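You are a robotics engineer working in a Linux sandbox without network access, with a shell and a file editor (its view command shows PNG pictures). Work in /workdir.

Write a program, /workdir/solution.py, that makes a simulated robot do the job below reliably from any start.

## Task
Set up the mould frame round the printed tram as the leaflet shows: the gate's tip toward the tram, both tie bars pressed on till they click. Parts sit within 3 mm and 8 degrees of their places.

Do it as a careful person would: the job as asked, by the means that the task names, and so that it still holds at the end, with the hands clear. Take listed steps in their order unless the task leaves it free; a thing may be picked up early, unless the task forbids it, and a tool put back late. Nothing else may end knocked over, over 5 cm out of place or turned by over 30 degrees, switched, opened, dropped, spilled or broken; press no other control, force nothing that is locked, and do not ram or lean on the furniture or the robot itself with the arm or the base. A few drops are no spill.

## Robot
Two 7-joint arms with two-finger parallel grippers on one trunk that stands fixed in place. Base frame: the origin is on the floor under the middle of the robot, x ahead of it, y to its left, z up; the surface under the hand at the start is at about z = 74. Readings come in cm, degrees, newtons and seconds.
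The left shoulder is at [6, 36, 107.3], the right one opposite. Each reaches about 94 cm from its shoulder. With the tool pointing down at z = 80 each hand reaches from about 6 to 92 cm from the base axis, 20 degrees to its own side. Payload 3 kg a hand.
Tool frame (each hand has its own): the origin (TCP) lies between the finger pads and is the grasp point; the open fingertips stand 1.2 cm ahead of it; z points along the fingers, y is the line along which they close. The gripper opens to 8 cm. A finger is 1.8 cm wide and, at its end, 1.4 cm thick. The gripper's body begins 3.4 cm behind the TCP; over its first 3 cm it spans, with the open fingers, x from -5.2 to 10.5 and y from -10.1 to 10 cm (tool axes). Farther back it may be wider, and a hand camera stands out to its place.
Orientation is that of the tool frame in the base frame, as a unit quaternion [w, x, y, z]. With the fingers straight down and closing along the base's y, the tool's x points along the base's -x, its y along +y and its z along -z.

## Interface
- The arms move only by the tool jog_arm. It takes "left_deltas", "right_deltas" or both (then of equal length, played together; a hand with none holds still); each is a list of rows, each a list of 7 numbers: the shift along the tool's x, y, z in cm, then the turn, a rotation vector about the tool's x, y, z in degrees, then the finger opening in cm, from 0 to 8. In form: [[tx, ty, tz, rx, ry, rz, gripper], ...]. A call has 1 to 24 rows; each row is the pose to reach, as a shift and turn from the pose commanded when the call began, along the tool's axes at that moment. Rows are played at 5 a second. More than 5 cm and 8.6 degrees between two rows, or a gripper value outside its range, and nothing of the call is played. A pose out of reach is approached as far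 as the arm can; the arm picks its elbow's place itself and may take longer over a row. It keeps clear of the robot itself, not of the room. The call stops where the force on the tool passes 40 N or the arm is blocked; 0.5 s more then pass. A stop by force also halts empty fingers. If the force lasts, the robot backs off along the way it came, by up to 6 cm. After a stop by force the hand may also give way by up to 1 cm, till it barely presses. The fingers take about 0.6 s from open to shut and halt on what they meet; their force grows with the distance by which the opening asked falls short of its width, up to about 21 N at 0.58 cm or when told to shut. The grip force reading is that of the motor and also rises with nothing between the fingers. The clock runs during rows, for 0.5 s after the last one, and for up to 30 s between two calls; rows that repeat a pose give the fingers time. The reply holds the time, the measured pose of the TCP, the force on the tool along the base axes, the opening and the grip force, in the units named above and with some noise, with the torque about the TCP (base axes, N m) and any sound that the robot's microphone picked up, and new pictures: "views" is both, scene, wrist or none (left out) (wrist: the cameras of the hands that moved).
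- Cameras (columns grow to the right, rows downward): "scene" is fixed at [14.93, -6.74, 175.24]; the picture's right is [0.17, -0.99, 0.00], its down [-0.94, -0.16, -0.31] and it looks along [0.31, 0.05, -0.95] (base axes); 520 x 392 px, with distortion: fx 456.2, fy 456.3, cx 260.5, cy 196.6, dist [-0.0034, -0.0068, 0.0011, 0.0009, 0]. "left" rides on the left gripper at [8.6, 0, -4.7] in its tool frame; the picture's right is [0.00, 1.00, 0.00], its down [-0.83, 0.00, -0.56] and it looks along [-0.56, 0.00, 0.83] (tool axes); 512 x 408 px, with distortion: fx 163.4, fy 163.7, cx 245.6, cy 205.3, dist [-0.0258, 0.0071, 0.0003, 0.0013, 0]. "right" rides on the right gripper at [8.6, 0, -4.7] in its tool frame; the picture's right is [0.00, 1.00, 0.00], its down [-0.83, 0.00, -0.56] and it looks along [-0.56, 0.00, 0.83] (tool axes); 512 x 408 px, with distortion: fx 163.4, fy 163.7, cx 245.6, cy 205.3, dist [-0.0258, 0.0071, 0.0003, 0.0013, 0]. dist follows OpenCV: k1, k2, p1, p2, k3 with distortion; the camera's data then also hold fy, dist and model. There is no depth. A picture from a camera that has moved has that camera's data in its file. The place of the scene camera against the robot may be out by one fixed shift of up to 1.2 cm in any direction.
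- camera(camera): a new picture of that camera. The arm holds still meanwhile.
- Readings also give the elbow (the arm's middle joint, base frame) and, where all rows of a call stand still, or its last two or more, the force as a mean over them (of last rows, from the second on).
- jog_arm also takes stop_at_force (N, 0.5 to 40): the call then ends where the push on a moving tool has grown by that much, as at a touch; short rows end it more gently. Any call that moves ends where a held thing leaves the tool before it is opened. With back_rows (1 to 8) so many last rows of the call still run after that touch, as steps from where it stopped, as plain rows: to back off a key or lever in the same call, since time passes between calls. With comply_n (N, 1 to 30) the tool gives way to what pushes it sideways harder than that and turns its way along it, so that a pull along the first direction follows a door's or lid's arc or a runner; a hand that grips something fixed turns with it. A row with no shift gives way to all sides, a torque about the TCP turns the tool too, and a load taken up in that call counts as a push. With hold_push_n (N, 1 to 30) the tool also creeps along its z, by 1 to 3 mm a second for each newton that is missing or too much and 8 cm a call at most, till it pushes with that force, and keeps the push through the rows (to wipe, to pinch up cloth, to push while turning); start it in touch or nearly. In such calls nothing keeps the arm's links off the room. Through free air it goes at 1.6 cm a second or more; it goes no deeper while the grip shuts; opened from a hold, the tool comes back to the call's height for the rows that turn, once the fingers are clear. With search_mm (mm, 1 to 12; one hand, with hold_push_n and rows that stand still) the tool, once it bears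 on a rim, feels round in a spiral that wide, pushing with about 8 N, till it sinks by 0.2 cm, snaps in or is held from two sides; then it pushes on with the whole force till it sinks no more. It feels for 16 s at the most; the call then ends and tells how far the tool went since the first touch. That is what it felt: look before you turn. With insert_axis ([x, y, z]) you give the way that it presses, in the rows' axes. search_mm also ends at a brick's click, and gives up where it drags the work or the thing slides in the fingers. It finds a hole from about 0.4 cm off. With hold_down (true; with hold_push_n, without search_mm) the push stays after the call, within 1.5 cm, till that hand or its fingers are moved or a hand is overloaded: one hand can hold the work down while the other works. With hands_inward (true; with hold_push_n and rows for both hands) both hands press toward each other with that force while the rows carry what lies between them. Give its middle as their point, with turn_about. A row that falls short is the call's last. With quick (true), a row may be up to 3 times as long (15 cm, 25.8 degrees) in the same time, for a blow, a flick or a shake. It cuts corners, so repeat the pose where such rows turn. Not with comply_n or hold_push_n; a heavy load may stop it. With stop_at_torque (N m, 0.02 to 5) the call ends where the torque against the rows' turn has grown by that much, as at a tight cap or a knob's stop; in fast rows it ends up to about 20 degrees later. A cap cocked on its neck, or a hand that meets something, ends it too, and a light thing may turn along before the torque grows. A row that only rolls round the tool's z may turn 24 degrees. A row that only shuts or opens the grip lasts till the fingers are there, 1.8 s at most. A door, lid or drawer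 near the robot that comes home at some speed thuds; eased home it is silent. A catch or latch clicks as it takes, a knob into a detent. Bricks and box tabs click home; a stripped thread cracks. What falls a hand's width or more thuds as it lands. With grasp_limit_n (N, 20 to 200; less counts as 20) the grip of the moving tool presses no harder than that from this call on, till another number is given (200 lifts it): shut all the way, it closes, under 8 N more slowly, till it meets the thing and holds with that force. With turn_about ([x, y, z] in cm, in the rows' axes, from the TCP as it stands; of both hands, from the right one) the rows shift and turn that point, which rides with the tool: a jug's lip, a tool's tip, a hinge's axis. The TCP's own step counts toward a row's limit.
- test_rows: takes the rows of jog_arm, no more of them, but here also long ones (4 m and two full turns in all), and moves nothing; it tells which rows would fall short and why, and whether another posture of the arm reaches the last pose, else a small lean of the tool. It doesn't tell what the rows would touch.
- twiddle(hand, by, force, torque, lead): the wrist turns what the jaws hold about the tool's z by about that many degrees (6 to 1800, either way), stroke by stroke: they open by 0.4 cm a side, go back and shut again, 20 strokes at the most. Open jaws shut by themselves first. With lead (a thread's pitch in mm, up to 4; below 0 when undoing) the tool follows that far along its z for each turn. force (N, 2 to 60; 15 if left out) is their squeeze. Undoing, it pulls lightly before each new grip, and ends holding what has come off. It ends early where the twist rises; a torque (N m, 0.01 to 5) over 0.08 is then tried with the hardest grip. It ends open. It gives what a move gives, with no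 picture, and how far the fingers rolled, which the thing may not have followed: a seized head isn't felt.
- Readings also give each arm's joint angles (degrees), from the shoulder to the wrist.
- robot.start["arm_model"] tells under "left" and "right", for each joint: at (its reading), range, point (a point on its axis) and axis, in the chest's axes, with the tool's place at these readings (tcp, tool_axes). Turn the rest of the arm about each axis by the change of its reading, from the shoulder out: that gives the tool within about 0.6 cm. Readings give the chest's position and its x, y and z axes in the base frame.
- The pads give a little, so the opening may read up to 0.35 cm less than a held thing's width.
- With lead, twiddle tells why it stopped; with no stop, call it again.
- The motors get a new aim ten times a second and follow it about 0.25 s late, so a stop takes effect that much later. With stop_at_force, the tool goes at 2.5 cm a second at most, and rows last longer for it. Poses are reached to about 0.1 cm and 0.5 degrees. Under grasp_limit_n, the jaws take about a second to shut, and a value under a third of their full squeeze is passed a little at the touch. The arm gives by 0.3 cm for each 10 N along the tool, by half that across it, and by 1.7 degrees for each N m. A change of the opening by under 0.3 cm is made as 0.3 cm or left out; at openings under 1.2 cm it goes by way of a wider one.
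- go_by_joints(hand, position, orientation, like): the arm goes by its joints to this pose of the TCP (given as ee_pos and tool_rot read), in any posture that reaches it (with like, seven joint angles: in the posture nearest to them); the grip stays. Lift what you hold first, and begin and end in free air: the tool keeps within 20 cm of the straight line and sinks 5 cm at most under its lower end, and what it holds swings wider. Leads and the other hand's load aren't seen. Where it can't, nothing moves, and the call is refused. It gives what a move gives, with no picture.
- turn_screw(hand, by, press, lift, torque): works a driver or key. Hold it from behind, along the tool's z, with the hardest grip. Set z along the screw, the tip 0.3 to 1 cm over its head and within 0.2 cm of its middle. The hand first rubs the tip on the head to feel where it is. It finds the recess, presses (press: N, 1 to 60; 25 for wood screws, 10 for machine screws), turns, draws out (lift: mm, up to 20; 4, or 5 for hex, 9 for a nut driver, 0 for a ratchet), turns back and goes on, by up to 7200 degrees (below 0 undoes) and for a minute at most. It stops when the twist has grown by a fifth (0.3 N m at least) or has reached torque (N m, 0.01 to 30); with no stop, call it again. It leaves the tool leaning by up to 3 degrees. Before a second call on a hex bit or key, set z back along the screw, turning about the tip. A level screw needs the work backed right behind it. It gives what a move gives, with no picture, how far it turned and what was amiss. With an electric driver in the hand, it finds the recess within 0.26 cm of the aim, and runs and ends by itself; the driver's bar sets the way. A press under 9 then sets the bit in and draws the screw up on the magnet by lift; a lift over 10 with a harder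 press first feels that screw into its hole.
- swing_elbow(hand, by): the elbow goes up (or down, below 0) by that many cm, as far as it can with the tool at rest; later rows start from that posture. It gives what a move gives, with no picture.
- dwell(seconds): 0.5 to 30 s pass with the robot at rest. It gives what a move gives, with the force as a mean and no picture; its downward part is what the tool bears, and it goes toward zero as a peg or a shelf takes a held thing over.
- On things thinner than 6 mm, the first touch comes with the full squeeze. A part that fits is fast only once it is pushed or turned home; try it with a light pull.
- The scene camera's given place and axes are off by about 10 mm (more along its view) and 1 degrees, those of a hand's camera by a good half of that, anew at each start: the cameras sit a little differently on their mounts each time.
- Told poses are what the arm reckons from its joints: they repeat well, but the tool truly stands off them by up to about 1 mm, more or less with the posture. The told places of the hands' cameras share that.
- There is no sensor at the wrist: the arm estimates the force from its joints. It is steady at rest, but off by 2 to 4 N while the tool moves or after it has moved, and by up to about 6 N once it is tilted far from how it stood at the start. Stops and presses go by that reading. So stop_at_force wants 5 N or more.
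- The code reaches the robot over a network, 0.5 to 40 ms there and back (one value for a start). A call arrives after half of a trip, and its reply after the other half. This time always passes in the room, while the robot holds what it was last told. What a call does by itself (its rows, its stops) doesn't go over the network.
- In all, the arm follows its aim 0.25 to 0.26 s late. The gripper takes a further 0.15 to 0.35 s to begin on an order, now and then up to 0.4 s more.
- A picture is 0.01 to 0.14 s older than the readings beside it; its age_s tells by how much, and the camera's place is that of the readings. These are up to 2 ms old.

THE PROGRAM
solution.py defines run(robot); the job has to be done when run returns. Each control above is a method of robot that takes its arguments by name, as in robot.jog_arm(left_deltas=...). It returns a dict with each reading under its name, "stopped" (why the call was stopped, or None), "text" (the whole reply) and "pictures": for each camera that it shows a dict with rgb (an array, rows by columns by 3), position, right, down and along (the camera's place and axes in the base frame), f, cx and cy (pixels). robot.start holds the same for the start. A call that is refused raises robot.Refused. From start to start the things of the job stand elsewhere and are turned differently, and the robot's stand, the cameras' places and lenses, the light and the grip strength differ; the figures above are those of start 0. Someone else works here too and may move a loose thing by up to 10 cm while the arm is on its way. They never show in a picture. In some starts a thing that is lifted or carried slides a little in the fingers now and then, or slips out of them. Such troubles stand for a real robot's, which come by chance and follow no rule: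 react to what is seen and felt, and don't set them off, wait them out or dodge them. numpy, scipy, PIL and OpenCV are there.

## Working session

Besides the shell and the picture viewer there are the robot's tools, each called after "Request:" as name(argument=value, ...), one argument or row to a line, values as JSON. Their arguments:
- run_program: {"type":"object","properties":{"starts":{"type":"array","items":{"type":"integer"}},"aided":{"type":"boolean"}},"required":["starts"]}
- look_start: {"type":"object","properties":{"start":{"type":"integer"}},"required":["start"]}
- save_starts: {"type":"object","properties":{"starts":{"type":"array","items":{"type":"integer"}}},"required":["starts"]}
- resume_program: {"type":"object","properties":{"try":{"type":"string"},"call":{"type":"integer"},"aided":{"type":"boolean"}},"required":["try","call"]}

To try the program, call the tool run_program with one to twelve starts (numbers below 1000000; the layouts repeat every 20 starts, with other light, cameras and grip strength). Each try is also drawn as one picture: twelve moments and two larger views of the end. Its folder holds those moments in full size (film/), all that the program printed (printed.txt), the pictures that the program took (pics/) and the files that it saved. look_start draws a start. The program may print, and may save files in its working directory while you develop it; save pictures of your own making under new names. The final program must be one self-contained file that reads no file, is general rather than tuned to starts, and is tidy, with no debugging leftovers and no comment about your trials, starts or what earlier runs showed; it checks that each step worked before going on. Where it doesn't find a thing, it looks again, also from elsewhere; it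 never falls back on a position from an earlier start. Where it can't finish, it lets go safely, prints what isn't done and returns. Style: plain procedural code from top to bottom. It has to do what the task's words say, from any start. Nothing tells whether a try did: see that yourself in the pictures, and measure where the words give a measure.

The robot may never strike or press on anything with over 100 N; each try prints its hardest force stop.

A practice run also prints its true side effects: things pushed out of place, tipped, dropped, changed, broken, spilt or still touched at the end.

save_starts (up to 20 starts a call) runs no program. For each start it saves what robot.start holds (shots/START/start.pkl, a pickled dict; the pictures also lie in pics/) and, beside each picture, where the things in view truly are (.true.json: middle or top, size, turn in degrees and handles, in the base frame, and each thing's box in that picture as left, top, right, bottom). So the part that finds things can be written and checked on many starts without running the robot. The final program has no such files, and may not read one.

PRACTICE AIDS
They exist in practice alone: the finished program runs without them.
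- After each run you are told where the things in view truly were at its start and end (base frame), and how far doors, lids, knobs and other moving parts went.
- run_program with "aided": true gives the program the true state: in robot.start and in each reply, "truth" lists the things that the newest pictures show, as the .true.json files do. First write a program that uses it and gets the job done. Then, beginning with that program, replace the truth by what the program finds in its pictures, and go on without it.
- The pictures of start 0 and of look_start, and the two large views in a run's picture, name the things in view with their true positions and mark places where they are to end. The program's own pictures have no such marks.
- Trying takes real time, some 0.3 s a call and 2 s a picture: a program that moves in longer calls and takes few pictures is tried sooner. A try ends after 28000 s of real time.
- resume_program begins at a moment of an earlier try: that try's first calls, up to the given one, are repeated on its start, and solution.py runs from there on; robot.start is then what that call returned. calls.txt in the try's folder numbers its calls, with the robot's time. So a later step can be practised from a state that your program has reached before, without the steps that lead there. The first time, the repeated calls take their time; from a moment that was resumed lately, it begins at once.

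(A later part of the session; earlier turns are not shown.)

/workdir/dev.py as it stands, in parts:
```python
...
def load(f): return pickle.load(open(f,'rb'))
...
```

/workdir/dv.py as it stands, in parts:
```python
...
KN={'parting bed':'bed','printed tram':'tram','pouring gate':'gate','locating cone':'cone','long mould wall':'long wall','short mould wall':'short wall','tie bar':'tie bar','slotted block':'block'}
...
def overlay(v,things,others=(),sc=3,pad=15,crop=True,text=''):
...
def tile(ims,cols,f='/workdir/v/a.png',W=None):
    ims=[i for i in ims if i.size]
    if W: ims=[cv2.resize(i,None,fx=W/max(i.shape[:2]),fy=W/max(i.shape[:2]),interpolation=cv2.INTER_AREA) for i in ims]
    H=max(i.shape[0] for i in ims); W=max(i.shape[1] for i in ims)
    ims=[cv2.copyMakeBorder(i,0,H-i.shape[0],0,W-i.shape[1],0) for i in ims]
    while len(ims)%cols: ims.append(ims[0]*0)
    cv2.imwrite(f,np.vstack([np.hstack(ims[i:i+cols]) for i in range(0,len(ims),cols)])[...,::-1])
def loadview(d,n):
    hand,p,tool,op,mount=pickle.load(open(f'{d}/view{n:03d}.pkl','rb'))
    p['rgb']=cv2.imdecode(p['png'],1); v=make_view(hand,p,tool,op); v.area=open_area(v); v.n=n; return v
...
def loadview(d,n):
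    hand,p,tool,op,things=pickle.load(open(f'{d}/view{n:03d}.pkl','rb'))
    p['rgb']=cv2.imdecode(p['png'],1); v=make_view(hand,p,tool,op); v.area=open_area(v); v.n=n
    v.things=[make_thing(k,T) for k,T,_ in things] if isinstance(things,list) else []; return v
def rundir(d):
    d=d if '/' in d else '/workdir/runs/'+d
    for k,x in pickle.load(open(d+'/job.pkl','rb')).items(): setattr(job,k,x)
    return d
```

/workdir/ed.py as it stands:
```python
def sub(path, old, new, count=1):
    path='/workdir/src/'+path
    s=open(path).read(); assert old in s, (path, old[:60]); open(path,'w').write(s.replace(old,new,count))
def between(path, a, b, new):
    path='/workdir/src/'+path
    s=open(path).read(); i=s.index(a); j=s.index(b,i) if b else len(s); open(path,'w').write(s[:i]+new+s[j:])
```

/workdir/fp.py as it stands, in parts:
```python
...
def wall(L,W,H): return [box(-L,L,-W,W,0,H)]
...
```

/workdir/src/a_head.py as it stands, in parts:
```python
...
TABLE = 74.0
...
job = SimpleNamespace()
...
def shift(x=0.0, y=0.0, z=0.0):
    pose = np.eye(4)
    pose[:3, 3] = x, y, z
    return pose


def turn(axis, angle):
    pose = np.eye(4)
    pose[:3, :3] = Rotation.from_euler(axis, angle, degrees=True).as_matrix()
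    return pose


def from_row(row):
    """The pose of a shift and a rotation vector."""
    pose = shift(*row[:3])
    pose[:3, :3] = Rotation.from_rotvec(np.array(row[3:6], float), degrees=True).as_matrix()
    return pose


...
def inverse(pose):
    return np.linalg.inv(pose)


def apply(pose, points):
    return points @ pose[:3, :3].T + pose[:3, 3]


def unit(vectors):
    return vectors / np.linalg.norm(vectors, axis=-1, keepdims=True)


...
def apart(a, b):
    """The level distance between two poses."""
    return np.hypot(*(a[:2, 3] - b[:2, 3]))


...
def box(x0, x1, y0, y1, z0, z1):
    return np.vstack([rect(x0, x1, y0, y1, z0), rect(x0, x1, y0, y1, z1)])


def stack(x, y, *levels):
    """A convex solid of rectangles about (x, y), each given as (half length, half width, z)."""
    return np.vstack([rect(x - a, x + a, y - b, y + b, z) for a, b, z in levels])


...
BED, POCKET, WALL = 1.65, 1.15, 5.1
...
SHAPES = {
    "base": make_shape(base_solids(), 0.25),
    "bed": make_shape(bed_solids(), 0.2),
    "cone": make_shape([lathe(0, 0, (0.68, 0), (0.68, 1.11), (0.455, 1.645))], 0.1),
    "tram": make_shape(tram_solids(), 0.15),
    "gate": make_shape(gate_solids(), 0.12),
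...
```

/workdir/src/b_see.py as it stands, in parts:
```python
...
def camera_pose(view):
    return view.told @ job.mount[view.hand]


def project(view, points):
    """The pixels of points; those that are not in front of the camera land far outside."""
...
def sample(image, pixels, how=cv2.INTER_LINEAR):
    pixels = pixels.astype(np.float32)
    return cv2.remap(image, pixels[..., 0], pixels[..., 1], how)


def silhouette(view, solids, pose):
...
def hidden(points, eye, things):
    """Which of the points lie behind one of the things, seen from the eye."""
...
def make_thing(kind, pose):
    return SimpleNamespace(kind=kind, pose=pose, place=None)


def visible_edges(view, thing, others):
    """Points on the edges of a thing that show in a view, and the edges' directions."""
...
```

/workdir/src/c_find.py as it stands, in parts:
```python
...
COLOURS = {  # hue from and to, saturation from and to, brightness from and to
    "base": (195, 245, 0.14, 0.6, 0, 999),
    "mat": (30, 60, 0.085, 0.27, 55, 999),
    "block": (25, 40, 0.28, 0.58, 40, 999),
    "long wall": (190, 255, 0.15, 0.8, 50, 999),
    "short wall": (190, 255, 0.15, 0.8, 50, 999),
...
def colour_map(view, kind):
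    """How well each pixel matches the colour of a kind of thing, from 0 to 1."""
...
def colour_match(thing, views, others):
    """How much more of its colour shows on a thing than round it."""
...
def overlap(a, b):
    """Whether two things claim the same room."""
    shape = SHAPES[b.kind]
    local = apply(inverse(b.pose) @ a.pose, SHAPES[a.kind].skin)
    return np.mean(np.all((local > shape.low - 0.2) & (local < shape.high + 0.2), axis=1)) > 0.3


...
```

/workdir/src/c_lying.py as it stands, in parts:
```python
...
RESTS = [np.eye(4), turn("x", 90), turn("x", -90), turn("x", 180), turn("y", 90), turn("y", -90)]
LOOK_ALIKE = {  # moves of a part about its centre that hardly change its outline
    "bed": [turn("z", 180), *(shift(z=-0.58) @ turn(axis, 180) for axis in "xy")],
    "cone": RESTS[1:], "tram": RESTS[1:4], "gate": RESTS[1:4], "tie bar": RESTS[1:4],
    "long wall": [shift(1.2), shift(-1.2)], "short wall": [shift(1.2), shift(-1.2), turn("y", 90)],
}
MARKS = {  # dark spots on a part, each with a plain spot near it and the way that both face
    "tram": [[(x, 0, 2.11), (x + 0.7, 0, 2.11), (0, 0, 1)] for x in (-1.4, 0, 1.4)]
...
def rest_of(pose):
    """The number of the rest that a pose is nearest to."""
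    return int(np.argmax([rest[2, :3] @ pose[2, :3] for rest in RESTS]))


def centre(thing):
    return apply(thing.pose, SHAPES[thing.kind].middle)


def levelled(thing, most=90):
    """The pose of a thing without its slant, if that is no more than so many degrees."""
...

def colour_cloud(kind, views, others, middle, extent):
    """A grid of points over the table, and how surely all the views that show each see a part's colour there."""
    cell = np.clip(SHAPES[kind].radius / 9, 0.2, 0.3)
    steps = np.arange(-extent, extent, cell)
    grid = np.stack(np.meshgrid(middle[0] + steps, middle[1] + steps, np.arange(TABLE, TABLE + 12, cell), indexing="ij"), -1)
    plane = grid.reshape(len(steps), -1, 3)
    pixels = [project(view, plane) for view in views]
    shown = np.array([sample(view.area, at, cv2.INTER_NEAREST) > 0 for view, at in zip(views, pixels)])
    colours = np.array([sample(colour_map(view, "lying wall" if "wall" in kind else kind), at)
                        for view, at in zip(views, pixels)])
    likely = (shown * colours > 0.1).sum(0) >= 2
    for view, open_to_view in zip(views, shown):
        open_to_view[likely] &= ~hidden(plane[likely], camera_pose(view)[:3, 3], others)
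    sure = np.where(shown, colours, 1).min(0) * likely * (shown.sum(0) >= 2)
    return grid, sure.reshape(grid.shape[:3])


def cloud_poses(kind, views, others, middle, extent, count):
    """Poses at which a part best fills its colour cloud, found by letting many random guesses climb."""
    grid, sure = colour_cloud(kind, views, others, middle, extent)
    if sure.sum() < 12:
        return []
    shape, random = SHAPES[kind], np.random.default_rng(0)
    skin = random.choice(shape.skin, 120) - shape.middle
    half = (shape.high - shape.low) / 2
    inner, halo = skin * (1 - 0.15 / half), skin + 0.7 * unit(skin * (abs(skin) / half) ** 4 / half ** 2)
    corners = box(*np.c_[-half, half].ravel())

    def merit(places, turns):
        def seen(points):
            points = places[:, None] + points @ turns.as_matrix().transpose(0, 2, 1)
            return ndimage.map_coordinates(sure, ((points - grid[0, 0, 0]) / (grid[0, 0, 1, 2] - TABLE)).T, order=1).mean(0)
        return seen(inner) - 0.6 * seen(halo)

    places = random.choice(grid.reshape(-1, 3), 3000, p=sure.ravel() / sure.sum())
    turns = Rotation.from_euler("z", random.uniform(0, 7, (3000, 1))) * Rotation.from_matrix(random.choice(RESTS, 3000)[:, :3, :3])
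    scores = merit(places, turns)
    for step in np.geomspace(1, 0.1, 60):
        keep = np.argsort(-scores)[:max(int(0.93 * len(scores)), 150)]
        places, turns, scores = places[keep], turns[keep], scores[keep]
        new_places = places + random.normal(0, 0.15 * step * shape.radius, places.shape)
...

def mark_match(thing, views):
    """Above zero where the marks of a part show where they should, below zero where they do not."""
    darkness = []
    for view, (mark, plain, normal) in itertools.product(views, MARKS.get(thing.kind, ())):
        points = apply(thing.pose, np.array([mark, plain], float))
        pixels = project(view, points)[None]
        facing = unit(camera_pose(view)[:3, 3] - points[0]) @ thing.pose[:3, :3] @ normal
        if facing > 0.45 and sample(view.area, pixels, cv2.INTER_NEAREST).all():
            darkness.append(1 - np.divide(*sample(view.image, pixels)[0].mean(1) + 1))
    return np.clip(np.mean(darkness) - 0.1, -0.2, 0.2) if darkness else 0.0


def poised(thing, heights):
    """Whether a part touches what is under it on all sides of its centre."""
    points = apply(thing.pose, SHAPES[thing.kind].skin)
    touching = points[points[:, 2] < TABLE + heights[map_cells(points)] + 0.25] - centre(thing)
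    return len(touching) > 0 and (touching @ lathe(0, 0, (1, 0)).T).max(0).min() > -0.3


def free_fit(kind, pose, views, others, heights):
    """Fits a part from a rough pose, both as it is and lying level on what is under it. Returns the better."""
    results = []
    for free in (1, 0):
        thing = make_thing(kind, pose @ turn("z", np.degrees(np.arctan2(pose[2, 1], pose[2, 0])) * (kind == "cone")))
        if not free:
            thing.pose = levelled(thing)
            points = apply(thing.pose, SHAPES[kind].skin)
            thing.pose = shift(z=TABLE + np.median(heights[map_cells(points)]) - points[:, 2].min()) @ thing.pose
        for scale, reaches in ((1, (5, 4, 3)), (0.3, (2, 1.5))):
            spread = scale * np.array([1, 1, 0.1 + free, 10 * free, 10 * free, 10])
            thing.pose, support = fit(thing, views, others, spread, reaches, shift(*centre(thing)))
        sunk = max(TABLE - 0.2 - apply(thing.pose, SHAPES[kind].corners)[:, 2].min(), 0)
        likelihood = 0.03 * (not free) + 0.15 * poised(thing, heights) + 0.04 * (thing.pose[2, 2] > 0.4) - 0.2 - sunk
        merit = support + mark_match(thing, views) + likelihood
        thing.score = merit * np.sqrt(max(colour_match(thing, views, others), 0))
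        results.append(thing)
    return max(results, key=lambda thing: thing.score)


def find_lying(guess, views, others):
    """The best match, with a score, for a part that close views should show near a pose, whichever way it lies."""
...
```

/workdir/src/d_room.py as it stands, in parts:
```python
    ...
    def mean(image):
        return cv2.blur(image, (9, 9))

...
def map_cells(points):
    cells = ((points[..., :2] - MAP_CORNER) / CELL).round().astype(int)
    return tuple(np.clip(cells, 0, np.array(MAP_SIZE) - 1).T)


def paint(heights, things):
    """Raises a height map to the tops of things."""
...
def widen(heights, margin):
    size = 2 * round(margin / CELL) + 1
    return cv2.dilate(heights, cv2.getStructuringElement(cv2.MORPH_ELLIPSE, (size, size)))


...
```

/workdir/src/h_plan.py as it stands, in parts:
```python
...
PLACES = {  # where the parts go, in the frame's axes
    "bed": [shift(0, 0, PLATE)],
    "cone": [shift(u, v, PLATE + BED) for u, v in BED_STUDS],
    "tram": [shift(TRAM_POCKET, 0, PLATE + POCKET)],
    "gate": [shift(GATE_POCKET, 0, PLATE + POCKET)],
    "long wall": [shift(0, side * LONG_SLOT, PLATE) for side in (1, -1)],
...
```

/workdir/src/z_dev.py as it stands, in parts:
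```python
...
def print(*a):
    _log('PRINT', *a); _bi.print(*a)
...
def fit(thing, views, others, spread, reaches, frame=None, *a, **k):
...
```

```bash
cd /workdir && cp -r src src_old25 && cat > t32.py <<'E'
"""offline find_lying on saved cases: t32.py run:idx,idx ... (no args: all of 024)"""
from dv import *
NAME={v:k for k,v in KN.items()}
def cases(specs):
    for spec in specs:
        r,_,idx=spec.partition(':')
        for d in sorted(glob.glob('/workdir/runs/'+r+'*')):
            L=pickle.load(open(d+'/lying.pkl','rb')); TR=pickle.load(open(d+'/fits.pkl','rb'))[1]
            for i in (map(int,idx.split(',')) if idx else range(len(L))):
                rundir(d); m=np.load(d+'/maps.npz'); job.surroundings,job.mat=m['s'],m['m']
                kind,g,old,ns,others=L[i]
                others=[make_thing(k,T) for k,T in others]
                true=[t for n in ns for t in TR.get(n,[]) if t['name']==NAME[kind]]
                true=[t for t in true if all(np.linalg.norm(centre(o)-t['centre'])>0.8 for o in others if o.kind==kind)]
                yield d,i,make_thing(kind,g),[loadview(d,n) for n in ns],others,true,old
def tilt(T): return np.degrees(np.arccos(np.clip(T[2,2],-1,1)))
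if __name__=='__main__':
    for d,i,g,V,others,true,old in cases(sys.argv[1:] or ['024']):
        t0=time.time(); r=find_lying(g,V,others)
        T=min(true,key=lambda t:np.linalg.norm(centre(r)-t['centre']),default=None)
        e=np.linalg.norm(centre(r)-T['centre']) if T else 9
        dt=abs(tilt(r.pose)-T['tilt']) if T else 99
        good=e<0.45 and dt<10
        if not good or r.score<0.6 or os.environ.get('ALL'):
            print(d[-11:],i,g.kind,'OK ' if good else 'BAD','s%.2f err %.2f tilt %.0f'%(r.score,e,tilt(r.pose)),T and (T['centre'],T['tilt']),'guess',centre(g),'%.0fs'%(time.time()-t0),flush=True)
E
cat > t33.py <<'E'
from t32 import *
ims=[]
for d,i,g,V,others,true,old in cases(sys.argv[1:]):
    print(i,centre(g),true[:1])
    ims+=[overlay(v,[make_thing(g.kind,old)],others,sc=1,crop=False) for v in V]
tile(ims,4,W=420)
E
python t33.py 024_start21:0,25 024_start20:12
```

```text
0 [51.26 10.62 78.08] [{'name': 'parting bed', 'centre': [49.7, 9.7, 81.5], 'size': [13.9, 5.7, 2.3], 'yaw': -58.0, 'tilt': 0, 'foot_top_z': [80.4, 82.7]}]
25 [49.71  9.44 81.46] [{'name': 'parting bed', 'centre': [49.7, 9.7, 81.5], 'size': [13.9, 5.7, 2.3], 'yaw': -58.0, 'tilt': 0, 'foot_top_z': [80.4, 82.7]}]
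12 [55.56  1.7  79.62] [{'name': 'long mould wall', 'centre': [49.6, 0.0, 77.7], 'size': [13.6, 0.4, 5.1], 'yaw': -90.0, 'tilt': 0, 'foot_top_z': [75.2, 80.3]}]
```

View /workdir/v/a.png

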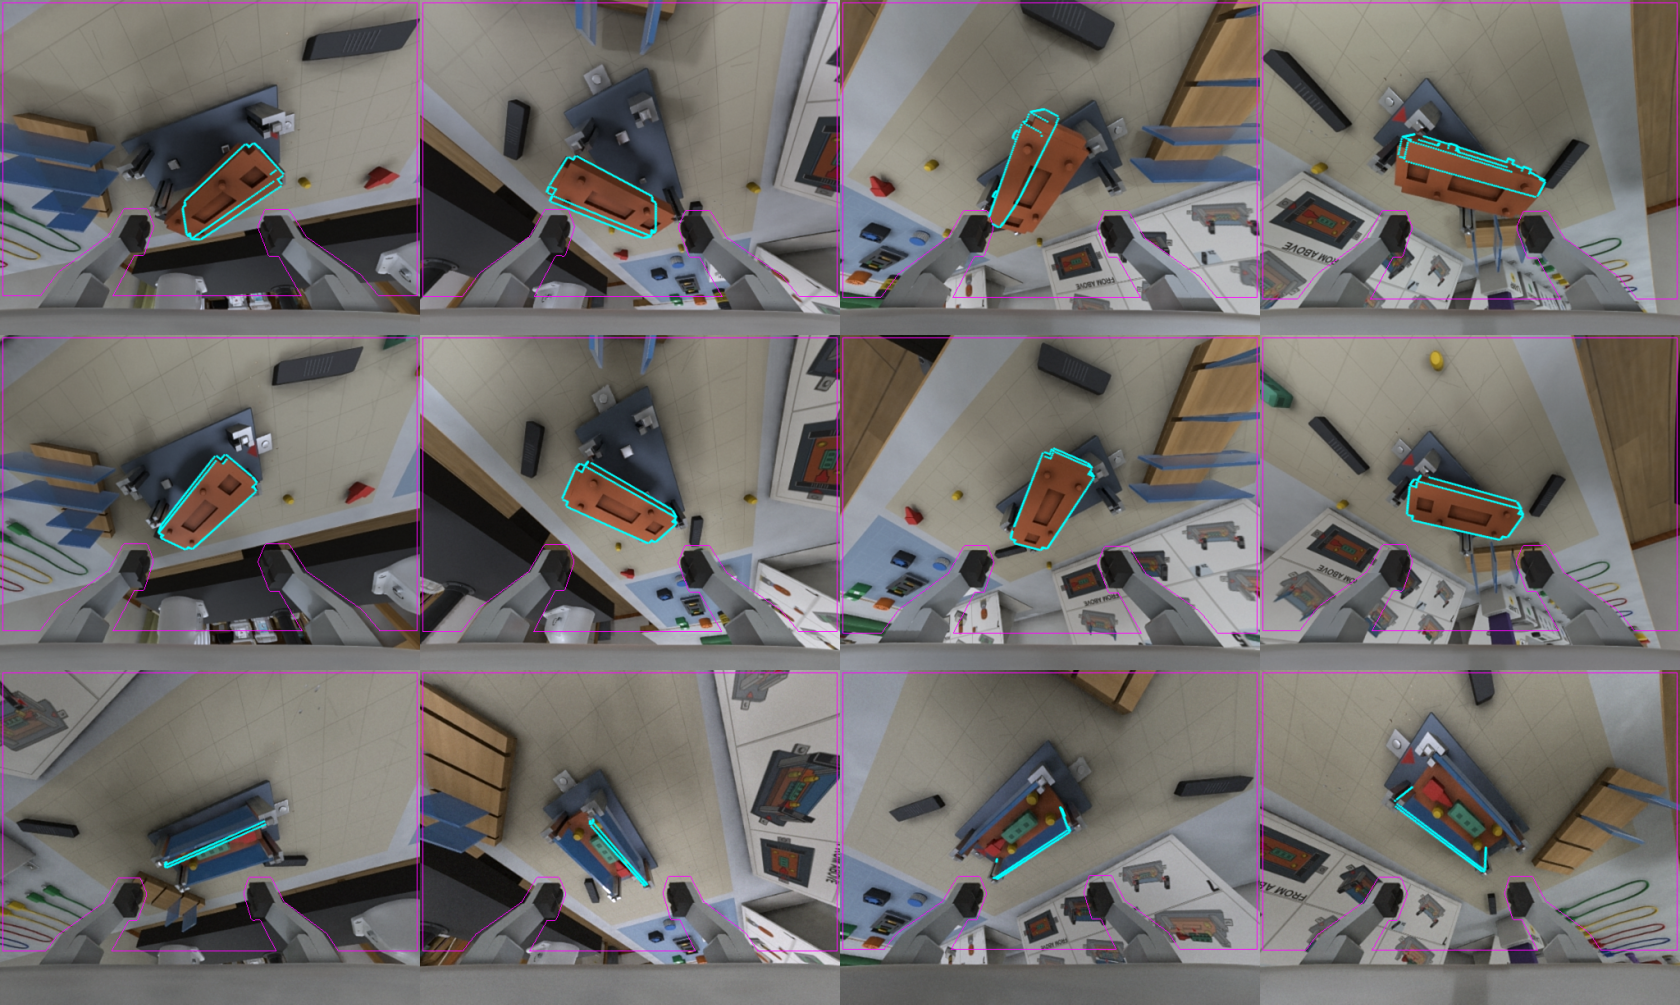

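```bash
cd /workdir && cat > t34.py <<'E'
from t32 import *
import dv
_ff=dv.free_fit
def ff(kind,pose,views,others,heights):
    r=_ff(kind,pose,views,others,heights)
    _,s=fit(r,views,others,(0,)*6,(1.5,))
    print('   ',centre(r),'tilt %.0f'%tilt(r.pose),'score %.2f sup %.2f col %.2f'%(r.score,s,colour_match(r,views,others)),'poised',poised(r,heights),'n',sum(len(visible_edges(v,r,others)[0]) for v in views))
    return r
dv.free_fit=ff
for d,i,g,V,others,true,old in cases(sys.argv[1:]):
    print(i,true[:1]); find_lying(g,V,others)
E
python t34.py 024_start21:25 024_start20:12
```

```text
25 [{'name': 'parting bed', 'centre': [49.7, 9.7, 81.5], 'size': [13.9, 5.7, 2.3], 'yaw': -58.0, 'tilt': 0, 'foot_top_z': [80.4, 82.7]}]
    [49.67  9.75 81.49] tilt 0 score 0.64 sup 0.65 col 1.00 poised True n 1849
    [50.35  9.9  78.71] tilt 70 score 0.11 sup 0.24 col 0.32 poised True n 1406
    [50.19 10.17 77.53] tilt 90 score 0.09 sup 0.21 col 0.21 poised True n 1298
    [50.2  10.16 77.52] tilt 90 score 0.09 sup 0.23 col 0.20 poised True n 1304
    [49.23  9.1  77.95] tilt 90 score 0.08 sup 0.19 col 0.22 poised True n 1305
    [48.84  9.83 77.87] tilt 90 score 0.10 sup 0.18 col 0.35 poised True n 1311
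    [50.5   9.59 77.66] tilt 90 score 0.07 sup 0.20 col 0.14 poised True n 1317
    [49.68  9.75 81.49] tilt 0 score 0.64 sup 0.65 col 1.00 poised True n 1849
    [49.67  9.75 81.49] tilt 0 score 0.87 sup 0.88 col 1.00 poised True n 1860
    [49.67  9.75 80.91] tilt 180 score 0.87 sup 0.93 col 1.00 poised True n 1102
    [49.67  9.75 80.91] tilt 180 score 0.88 sup 0.93 col 1.00 poised True n 1101
    [49.67  9.75 80.91] tilt 180 score 0.88 sup 0.93 col 1.00 poised True n 1101
    [49.67  9.75 80.91] tilt 180 score 0.87 sup 0.93 col 1.00 poised True n 1102
    [49.67  9.75 81.49] tilt 0 score 0.87 sup 0.88 col 1.00 poised True n 1860
    [49.68  9.75 81.49] tilt 0 score 0.64 sup 0.65 col 1.00 poised True n 1849
12 [{'name': 'long mould wall', 'centre': [49.6, 0.0, 77.7], 'size': [13.6, 0.4, 5.1], 'yaw': -90.0, 'tilt': 0, 'foot_top_z': [75.2, 80.3]}]
    [55.51  1.18 79.41] tilt 14 score 0.31 sup 0.55 col 0.32 poised True n 778
    [55.87  1.1  78.34] tilt 8 score 0.35 sup 0.47 col 0.58 poised True n 577
    [55.78 -1.68 78.33] tilt 4 score 0.47 sup 0.65 col 0.54 poised True n 624
    [55.85  1.12 78.83] tilt 7 score 0.17 sup 0.39 col 0.19 poised True n 629
    [55.94 -0.58 78.37] tilt 7 score 0.43 sup 0.65 col 0.46 poised True n 714
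    [55.38 -1.69 80.63] tilt 180 score 0.06 sup 0.26 col 0.06 poised True n 859
    [55.68 -2.24 79.63] tilt 18 score 0.08 sup 0.24 col 0.15 poised True n 704
    [55.81 -1.53 78.34] tilt 4 score 0.49 sup 0.68 col 0.54 poised True n 623
    [55.3  -0.28 78.43] tilt 8 score 0.55 sup 0.71 col 0.61 poised True n 613
    [55.62 -2.51 78.29] tilt 4 score 0.44 sup 0.58 col 0.58 poised True n 661
    [55.17 -0.25 78.45] tilt 11 score 0.55 sup 0.70 col 0.65 poised True n 633
    [55.52  0.57 78.44] tilt 4 score 0.52 sup 0.69 col 0.57 poised True n 660
    [55.39 -1.4  78.36] tilt 7 score 0.51 sup 0.65 col 0.62 poised True n 617
```

```bash
cd /workdir && python - <<'E'
from ed import *
between('c_lying.py','def colour_cloud','def mark_match','''def colour_cloud(kind, views, others, middle, extent):
    """A grid of points over the table, and how surely all the views that show each see a part's colour there."""
    cell = np.clip(SHAPES[kind].radius / 9, 0.2, 0.3)
    steps = np.arange(-extent, extent, cell)
    heights = np.arange(TABLE, TABLE + 8 + 1.5 * SHAPES[kind].radius, cell)
    grid = np.stack(np.meshgrid(middle[0] + steps, middle[1] + steps, heights, indexing="ij"), -1)
    plane = grid.reshape(len(steps), -1, 3)
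    shown, colours = [], []
    for view in views:
        area, pixels = view.area.copy(), project(view, plane)
        for thing in others:
            if COLOURS[thing.kind] == COLOURS[kind]:
                area[ndimage.binary_dilation(silhouette(view, SHAPES[thing.kind].solids, thing.pose), iterations=2)] = 0
        shown.append(sample(area, pixels, cv2.INTER_NEAREST) > 0)
        colours.append(sample(colour_map(view, "lying wall" if "wall" in kind else kind), pixels))
    likely = (np.multiply(shown, colours) > 0.1).sum(0) >= 2
    for view, open_to_view in zip(views, shown):
        open_to_view[likely] &= ~hidden(plane[likely], camera_pose(view)[:3, 3], others)
    sure = np.where(shown, colours, 1).min(0) * likely * (np.sum(shown, 0) >= 2)
    return grid, sure.reshape(grid.shape[:3])


def cloud_rays(points, views, random):
    """The origins and directions of some rays, spread evenly over the pictures, that pass through points."""
    eyes, targets = [], []
    for view in views:
        _, spread = np.unique((project(view, points) / 2).round(), axis=0, return_index=True)
        targets += list(random.permutation(points[spread])[:60])
        eyes += [camera_pose(view)[:3, 3]] * (len(targets) - len(eyes))
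    return np.array(eyes), unit(np.subtract(targets, eyes))


def cloud_poses(kind, views, others, middle, extent, count):
    """Poses at which a part best fills its colour cloud and accounts for it, found by letting random guesses climb."""
    grid, sure = colour_cloud(kind, views, others, middle, extent)
    if sure.sum() < 12:
        return []
    shape, random = SHAPES[kind], np.random.default_rng(0)
    skin = random.choice(shape.skin, 120) - shape.middle
    half = (shape.high - shape.low) / 2
    inner, halo = skin * (1 - 0.15 / half), skin + 0.7 * unit(skin * (abs(skin) / half) ** 4 / half ** 2)
    corners = box(*np.c_[-half, half].ravel())
    eyes, rays = cloud_rays(grid[sure > sure.max() / 2], views, random)

    def merit(places, turns):
        def seen(points):
            points = places[:, None] + points @ axes.transpose(0, 2, 1)
            return ndimage.map_coordinates(sure, ((points - grid[0, 0, 0]) / (grid[0, 0, 1, 2] - TABLE)).T, order=1).mean(0)
        axes = turns.as_matrix()
        start, way = (places[:, None] - eyes) @ axes, rays @ axes + 1e-9
        middle_at, through = start / way, (half + 0.1) / abs(way)
        hit = (middle_at - through).max(2) < (middle_at + through).min(2)
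        near = (start ** 2).sum(2) - (start * way).sum(2) ** 2 < (shape.radius + 1) ** 2
        return seen(inner) - 0.4 * seen(halo) + 0.6 * ((hit.sum(1) + 1) / (near.sum(1) + 2) - 1)

    places = random.choice(grid.reshape(-1, 3), 3000, p=sure.ravel() / sure.sum())
    turns = Rotation.from_euler("z", random.uniform(0, 7, (3000, 1)))
    turns *= Rotation.from_matrix(random.choice(RESTS, 3000)[:, :3, :3])
    scores = merit(places, turns)
    for step in np.geomspace(1, 0.1, 60):
        keep = np.argsort(-scores)[:max(int(0.93 * len(scores)), 150)]
        places, turns, scores = places[keep], turns[keep], scores[keep]
        new_places = places + random.normal(0, 0.15 * step * shape.radius, places.shape)
        new_turns = Rotation.from_rotvec(random.normal(0, 0.3 * step, places.shape)) * turns
        new_scores = merit(new_places, new_turns)
        better = new_scores > scores
        places[better], turns[better], scores[better] = new_places[better], new_turns[better], new_scores[better]
    poses, taken = [], []
    for best in np.argsort(-scores):
        pose = from_row([*places[best], *turns[best].as_rotvec(degrees=True)])
        outline = apply(pose, corners)
        if scores[best] > 0 and all(np.linalg.norm(outline[:, None] - other, axis=2).min(1).max() > 1 for other in taken):
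            poses.append(pose @ shift(*-shape.middle))
            taken.append(outline)
    return poses[:count]


''')
between('c_lying.py','def free_fit',None,'''def sunk(thing, others):
    """How deep a part would reach into the table, the base or the parts on it."""
    points = apply(thing.pose, SHAPES[thing.kind].skin)
    depths = [TABLE - points[:, 2].min()]
    for other in others:
        if other.kind != "block" and apart(other.pose, thing.pose) < 20:
            local = apply(inverse(other.pose), points)
            depths += [-(local @ faces[:, :3].T + faces[:, 3]).max(1).min() for faces in SHAPES[other.kind].planes]
    return max(depths)


def free_fit(kind, pose, views, others, heights):
    """Fits a part from a rough pose, both as it is and lying level on what is under it. Returns the better."""
    results = []
    for free in (1, 0):
        thing = make_thing(kind, pose @ turn("z", np.degrees(np.arctan2(pose[2, 1], pose[2, 0])) * (kind == "cone")))
        if not free:
            thing.pose = levelled(thing)
            points = apply(thing.pose, SHAPES[kind].skin)
            thing.pose = shift(z=TABLE + np.median(heights[map_cells(points)]) - points[:, 2].min()) @ thing.pose
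        for scale, reaches in ((1, (5, 4, 3)), (0.3, (2, 1.5))):
            spread = scale * np.array([1, 1, 0.1 + free, 10 * free, 10 * free, 10])
            thing.pose, support = fit(thing, views, others, spread, reaches, shift(*centre(thing)))
        likelihood = 0.03 * (not free) + 0.15 * poised(thing, heights) - 0.2 - max(sunk(thing, others) - 0.25, 0)
        if thing.pose[2, 2] > 0.4:  # the bed's pockets add edges that are less clear than its outline
            likelihood += 0.16 if kind == "bed" else 0.04
        merit = support + mark_match(thing, views) + likelihood
        thing.score = merit * np.sqrt(max(colour_match(thing, views, others), 0))
        results.append(thing)
    return max(results, key=lambda thing: thing.score)


def find_lying(guess, views, others):
    """The best match, with a score, for a part that close views should show near a pose, whichever way it lies."""
    kind, shape = guess.kind, SHAPES[guess.kind]
    heights = widen(paint(job.surroundings, others), 0.3)
    poses = [guess.pose, *cloud_poses(kind, views, others, centre(guess), shape.radius + 4, 6)]
    poses += [others[0].pose @ place for place in PLACES[kind] if apart(others[0].pose @ place, guess.pose) < 12]
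    twins, found = [thing for thing in others if thing.kind == kind], []
    for _ in range(3):
        found += [free_fit(kind, pose, views, others, heights) for pose in poses]
        best = max(found, key=lambda thing: thing.score - any(overlap(thing, twin) for twin in twins))
        poses = [best.pose @ shift(*shape.middle) @ step @ shift(*-shape.middle) for step in [np.eye(4), *LOOK_ALIKE[kind]]]
    if "wall" in kind and best.pose[2, 2] < 0:
        best.pose = best.pose @ WALL_FLIP
    return best


def corner_cut(view, wall, x, z):
    """How much of the corner at (x, z) is missing from a wall, or None if the view does not show it well."""
    outline = ConvexHull(project(view, apply(wall.pose, SHAPES[wall.kind].corners))).equations
    disc = np.array([(a, 0, b) for a, b in itertools.product(np.linspace(-0.25, 0.25, 40), repeat=2) if np.hypot(a, b) < 0.25])
    inward = -0.7 * np.sign([x, 0, z - 1])
    spots = [x, 0, z] + inward * np.array([(0, 0, 0), (1, 0, 0), (0, 0, 1), (1, 0, 1), (-1, 0, -1)])
    pixels = project(view, apply(wall.pose, spots[:, None] + disc))
    blue = sample(view.image[..., 2] - view.image[..., 0], pixels, cv2.INTER_CUBIC)
    inside, outside = np.median(blue[3:], axis=1)
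    lack = ((pixels @ outline[:, :2].T + outline[:, 2]).max(-1) < 0).mean(1) - (blue > (inside + outside) / 2).mean(1)
    clear = sample(view.area, pixels, cv2.INTER_NEAREST).all() and inside > outside + 25 and abs(lack).max() < 0.3
    return lack[0] - lack[1:3].mean() if clear else None


def right_way_up(wall, views, others):
    """The pose of a wall, flipped if need be: the corners of its foot are cut, those of its top are sharp."""
    cuts = {0: [], WALL: []}
    for view in views:
        seen = make_thing(wall.kind, fit(wall, [view], others, (0.2, 0.2, 0.1, 0.5, 0.5, 1), (4, 3, 2, 1.5))[0])
        for x, z in itertools.product(SHAPES[wall.kind].corners[[0, -1], 0], cuts):
            in_sight = not hidden(apply(seen.pose, np.array([[x, 0, z]])), camera_pose(view)[:3, 3], others)[0]
            if in_sight and (cut := corner_cut(view, seen, x, z)) is not None:
                cuts[z].append(cut)
    foot, top = (np.median(cut) if len(cut) > 1 else np.nan for cut in cuts.values())
    return wall.pose @ WALL_FLIP if top > foot + 0.05 * wall.pose[2, 2] else wall.pose


''')
sub('c_lying.py','MARKS = {','WALL_FLIP = shift(z=WALL) @ turn("x", 180)\nMARKS = {')
E
python t32.py 024_start21:0,1,2,3,25,26,27,28,31,32,33 024_start20:12 024_start22:19,20,21
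```

```text
024_start21 3 bed BAD s0.61 err 1.29 tilt 0 ([49.7, 9.7, 81.5], 0) guess [39.69  8.89 75.12] 6s
```

```bash
cd /workdir && cat t26.py; (python t32.py 024_start20 020 022 023 025 > o32a.txt 2>&1 &); (python t32.py 024_start22 024_start21:4,6,9,29,30 > o32b.txt 2>&1 &) ; sleep 240; cat o32a.txt o32b.txt
```

```text
from dv import *
import multiprocessing as mp
cv2.setNumThreads(1)
def work(r):
    d=rundir(r); job.surroundings=np.load(d+'/maps.npz')['s']; extra=[]; out=[]; ims=[]
    for i,(k,t,hi,cl,foc) in enumerate(pickle.load(open(d+'/cases.pkl','rb'))):
        H=[loadview(d,n) for n in hi]; C=[loadview(d,n) for n in cl]; others=H[0].things+extra; c=np.array(t['centre'])
        t0=time.time(); P=cloud_poses(k,H,others,foc,18,6); t1=time.time()
        ds=[np.linalg.norm(apply(p,SHAPES[k].middle)-c) for p in P]
        F=find_lying(k,C,others,c[:2]+0.7,SHAPES[k].radius+3); t2=time.time()
        s='%s.%d %s tilt %d z %.1f | high %s %.0fs |'%(r[-2:],i,k,t['tilt'],c[2],np.array(ds).round(1),t1-t0)
        if F:
            f=F[0]; tl=lambda f:np.degrees(np.arccos(np.clip(f.pose[2,2],-1,1)))
            alt=next((g for g in F if rest_of(g.pose)!=rest_of(f.pose)),f)
            s+=' d %.2f tilt %.0f s %.2f (m%.2f) alt tilt %.0f %.2f  %.0fs'%(np.linalg.norm(centre(f)-c),tl(f),f.score,mark_match(f,C),tl(alt),alt.score,t2-t1)
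            ims+=[overlay(v,[f],others,text='%s.%d'%(r[-2:],i)) for v in C if (r[-2:],i) in (('61',0),('66',7),('61',1))]; extra.append(f)
        out.append(s)
    return out,ims
if __name__=='__main__':
    with mp.Pool(2) as p: R=p.map(work,sys.argv[1:])
    for o,_ in R: print('\n'.join(o))
    tile(sum([i for _,i in R],[]),3,W=400)
020_start60 1 short wall BAD s0.73 err 0.10 tilt 0 ([46.9, -18.9, 76.5], 180) guess [ 47.   -19.    76.55] 3s
022_start65 1 tram BAD s0.66 err 0.15 tilt 169 ([38.8, -29.0, 75.1], 180) guess [ 38.74 -29.01  75.16] 3s
```

```bash
cd /workdir && python - <<'E'
s=open('t26.py').read()
s=s.replace("F=find_lying(k,C,others,c[:2]+0.7,SHAPES[k].radius+3); t2=time.time()","F=[find_lying(make_thing(k,P[int(np.argmin(ds))] if len(P) and min(ds)<4 else shift(*c+0.7)),C,others)]; t2=time.time()")
s=s.replace("            alt=next((g for g in F if rest_of(g.pose)!=rest_of(f.pose)),f)\n","")
s=s.replace("(m%.2f) alt tilt %.0f %.2f  %.0fs'%(np.linalg.norm(centre(f)-c),tl(f),f.score,mark_match(f,C),tl(alt),alt.score,t2-t1)","%.0fs'%(np.linalg.norm(centre(f)-c),tl(f),f.score,t2-t1)")
s=s.replace("    tile(sum([i for _,i in R],[]),3,W=400)\n","")
open('t26.py','w').write(s)
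E
ls -d runs/018*; python t26.py $(ls runs | grep 018)
```

```text
runs/018_start61
runs/018_start66
runs/018_start69
61.0 bed tilt 58 z 78.3 | high [0.6 1.  0.7 0.9 0.4 0.8] 2s | d 0.19 tilt 57 s 0.96 5s
61.1 cone tilt 0 z 76.0 | high [0.1] 1s | d 0.16 tilt 0 s 0.89 3s
61.2 tram tilt 0 z 75.1 | high [0.2 0.2 0.2 0.3 0.4] 1s | d 0.05 tilt 0 s 1.13 2s
61.3 gate tilt 0 z 76.1 | high [0.4 0.2 0.8 1.  1.4 0.7] 2s | d 0.17 tilt 0 s 0.80 3s
61.4 long wall tilt 81 z 75.4 | high [0.8 0.5 1.  1.  1.1 1.2] 2s | d 0.21 tilt 80 s 0.83 4s
61.5 long wall tilt 97 z 76.1 | high [5.1 6.6 7.  4.7 4.4 4.7] 2s | d 1.97 tilt 84 s 0.41 4s
61.6 short wall tilt 0 z 77.3 | high [20.3 21.2 21.2 20.7 20.3 21.8] 1s | d 0.16 tilt 1 s 0.79 2s
61.7 short wall tilt 94 z 81.0 | high [0.3 0.9 0.4 0.1 1.5 0.7] 2s | d 0.14 tilt 86 s 0.62 6s
61.8 tie bar tilt 0 z 74.6 | high [0.2 0.4 0.7 0.6 0.6 1.1] 4s | d 0.20 tilt 0 s 0.87 4s
61.9 tie bar tilt 0 z 74.6 | high [0.6 0.4 0.5 0.6 0.8 1.5] 3s | d 0.12 tilt 0 s 0.96 3s
66.0 bed tilt 92 z 78.1 | high [0.3 0.9 0.5 0.4 0.8 1. ] 2s | d 0.08 tilt 92 s 0.66 5s
66.1 cone tilt 0 z 74.8 | high [0.3] 1s | d 0.11 tilt 0 s 0.98 2s
66.2 gate tilt 0 z 74.9 | high [0.4 0.2 0.7 0.3 0.5 1.1] 2s | d 0.09 tilt 0 s 0.89 3s
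66.3 long wall tilt 95 z 75.5 | high [0.2 0.8 0.3 1.2 0.4 0.8] 2s | d 0.15 tilt 85 s 0.80 4s
66.4 long wall tilt 83 z 74.9 | high [0.6 0.7 0.2 1.1 0.7 0.9] 2s | d 0.08 tilt 83 s 0.84 3s
66.5 short wall tilt 90 z 76.7 | high [1.8 2.7 1.3 1.4 2.  1.5] 1s | d 0.17 tilt 90 s 0.83 3s
66.6 short wall tilt 87 z 75.9 | high [2.7 2.3 2.3 2.6 2.5 2.4] 2s | d 0.15 tilt 86 s 0.62 4s
66.7 tie bar tilt 13 z 82.1 | high [ 0.3 11.6 11.1 10.1  0.1 10.1] 4s | d 0.02 tilt 13 s 0.57 6s
66.8 tie bar tilt 169 z 77.2 | high [0.5 0.4 0.8 0.2 0.5 0.5] 4s | d 0.06 tilt 169 s 1.00 5s
69.0 bed tilt 0 z 75.1 | high [0.3 0.6 1.  0.5 0.8 0.2] 2s | d 0.06 tilt 0 s 1.02 4s
69.1 cone tilt 0 z 74.8 | high [0.1] 1s | d 0.11 tilt 0 s 0.94 2s
69.2 cone tilt 90 z 75.9 | high [0.2] 1s | d 0.19 tilt 90 s 0.87 3s
69.3 cone tilt 0 z 74.8 | high [0.2] 1s | d 0.10 tilt 2 s 0.84 2s
69.4 tram tilt 180 z 75.1 | high [0.4 0.5 0.2 0.3 0.4 0.3] 2s | d 0.27 tilt 174 s 0.84 3s
69.5 long wall tilt 0 z 77.3 | high [1.8 1.5 1.5 3.7 2.4 3.4] 2s | d 1.52 tilt 1 s 0.62 3s
69.6 long wall tilt 5 z 77.3 | high [6.6 6.7 7.3 7.  6.9 7.2] 1s | d 0.17 tilt 5 s 0.87 4s
69.7 short wall tilt 85 z 74.9 | high [0.3 0.6 0.3 0.4 0.2 0.2] 2s | d 0.20 tilt 86 s 0.80 3s
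69.8 short wall tilt 0 z 77.3 | high [0.7 1.  2.8 3.1 2.2 1.6] 1s | d 8.15 tilt 90 s 0.39 3s
69.9 tie bar tilt 0 z 74.6 | high [0.4 0.5 0.8 0.7 0.6 1. ] 2s | d 0.13 tilt 0 s 0.97 3s
69.10 tie bar tilt 0 z 81.2 | high [5.4 5.4 0.3 5.  0.4 2.7] 2s | d 0.23 tilt 0 s 0.91 4s
```

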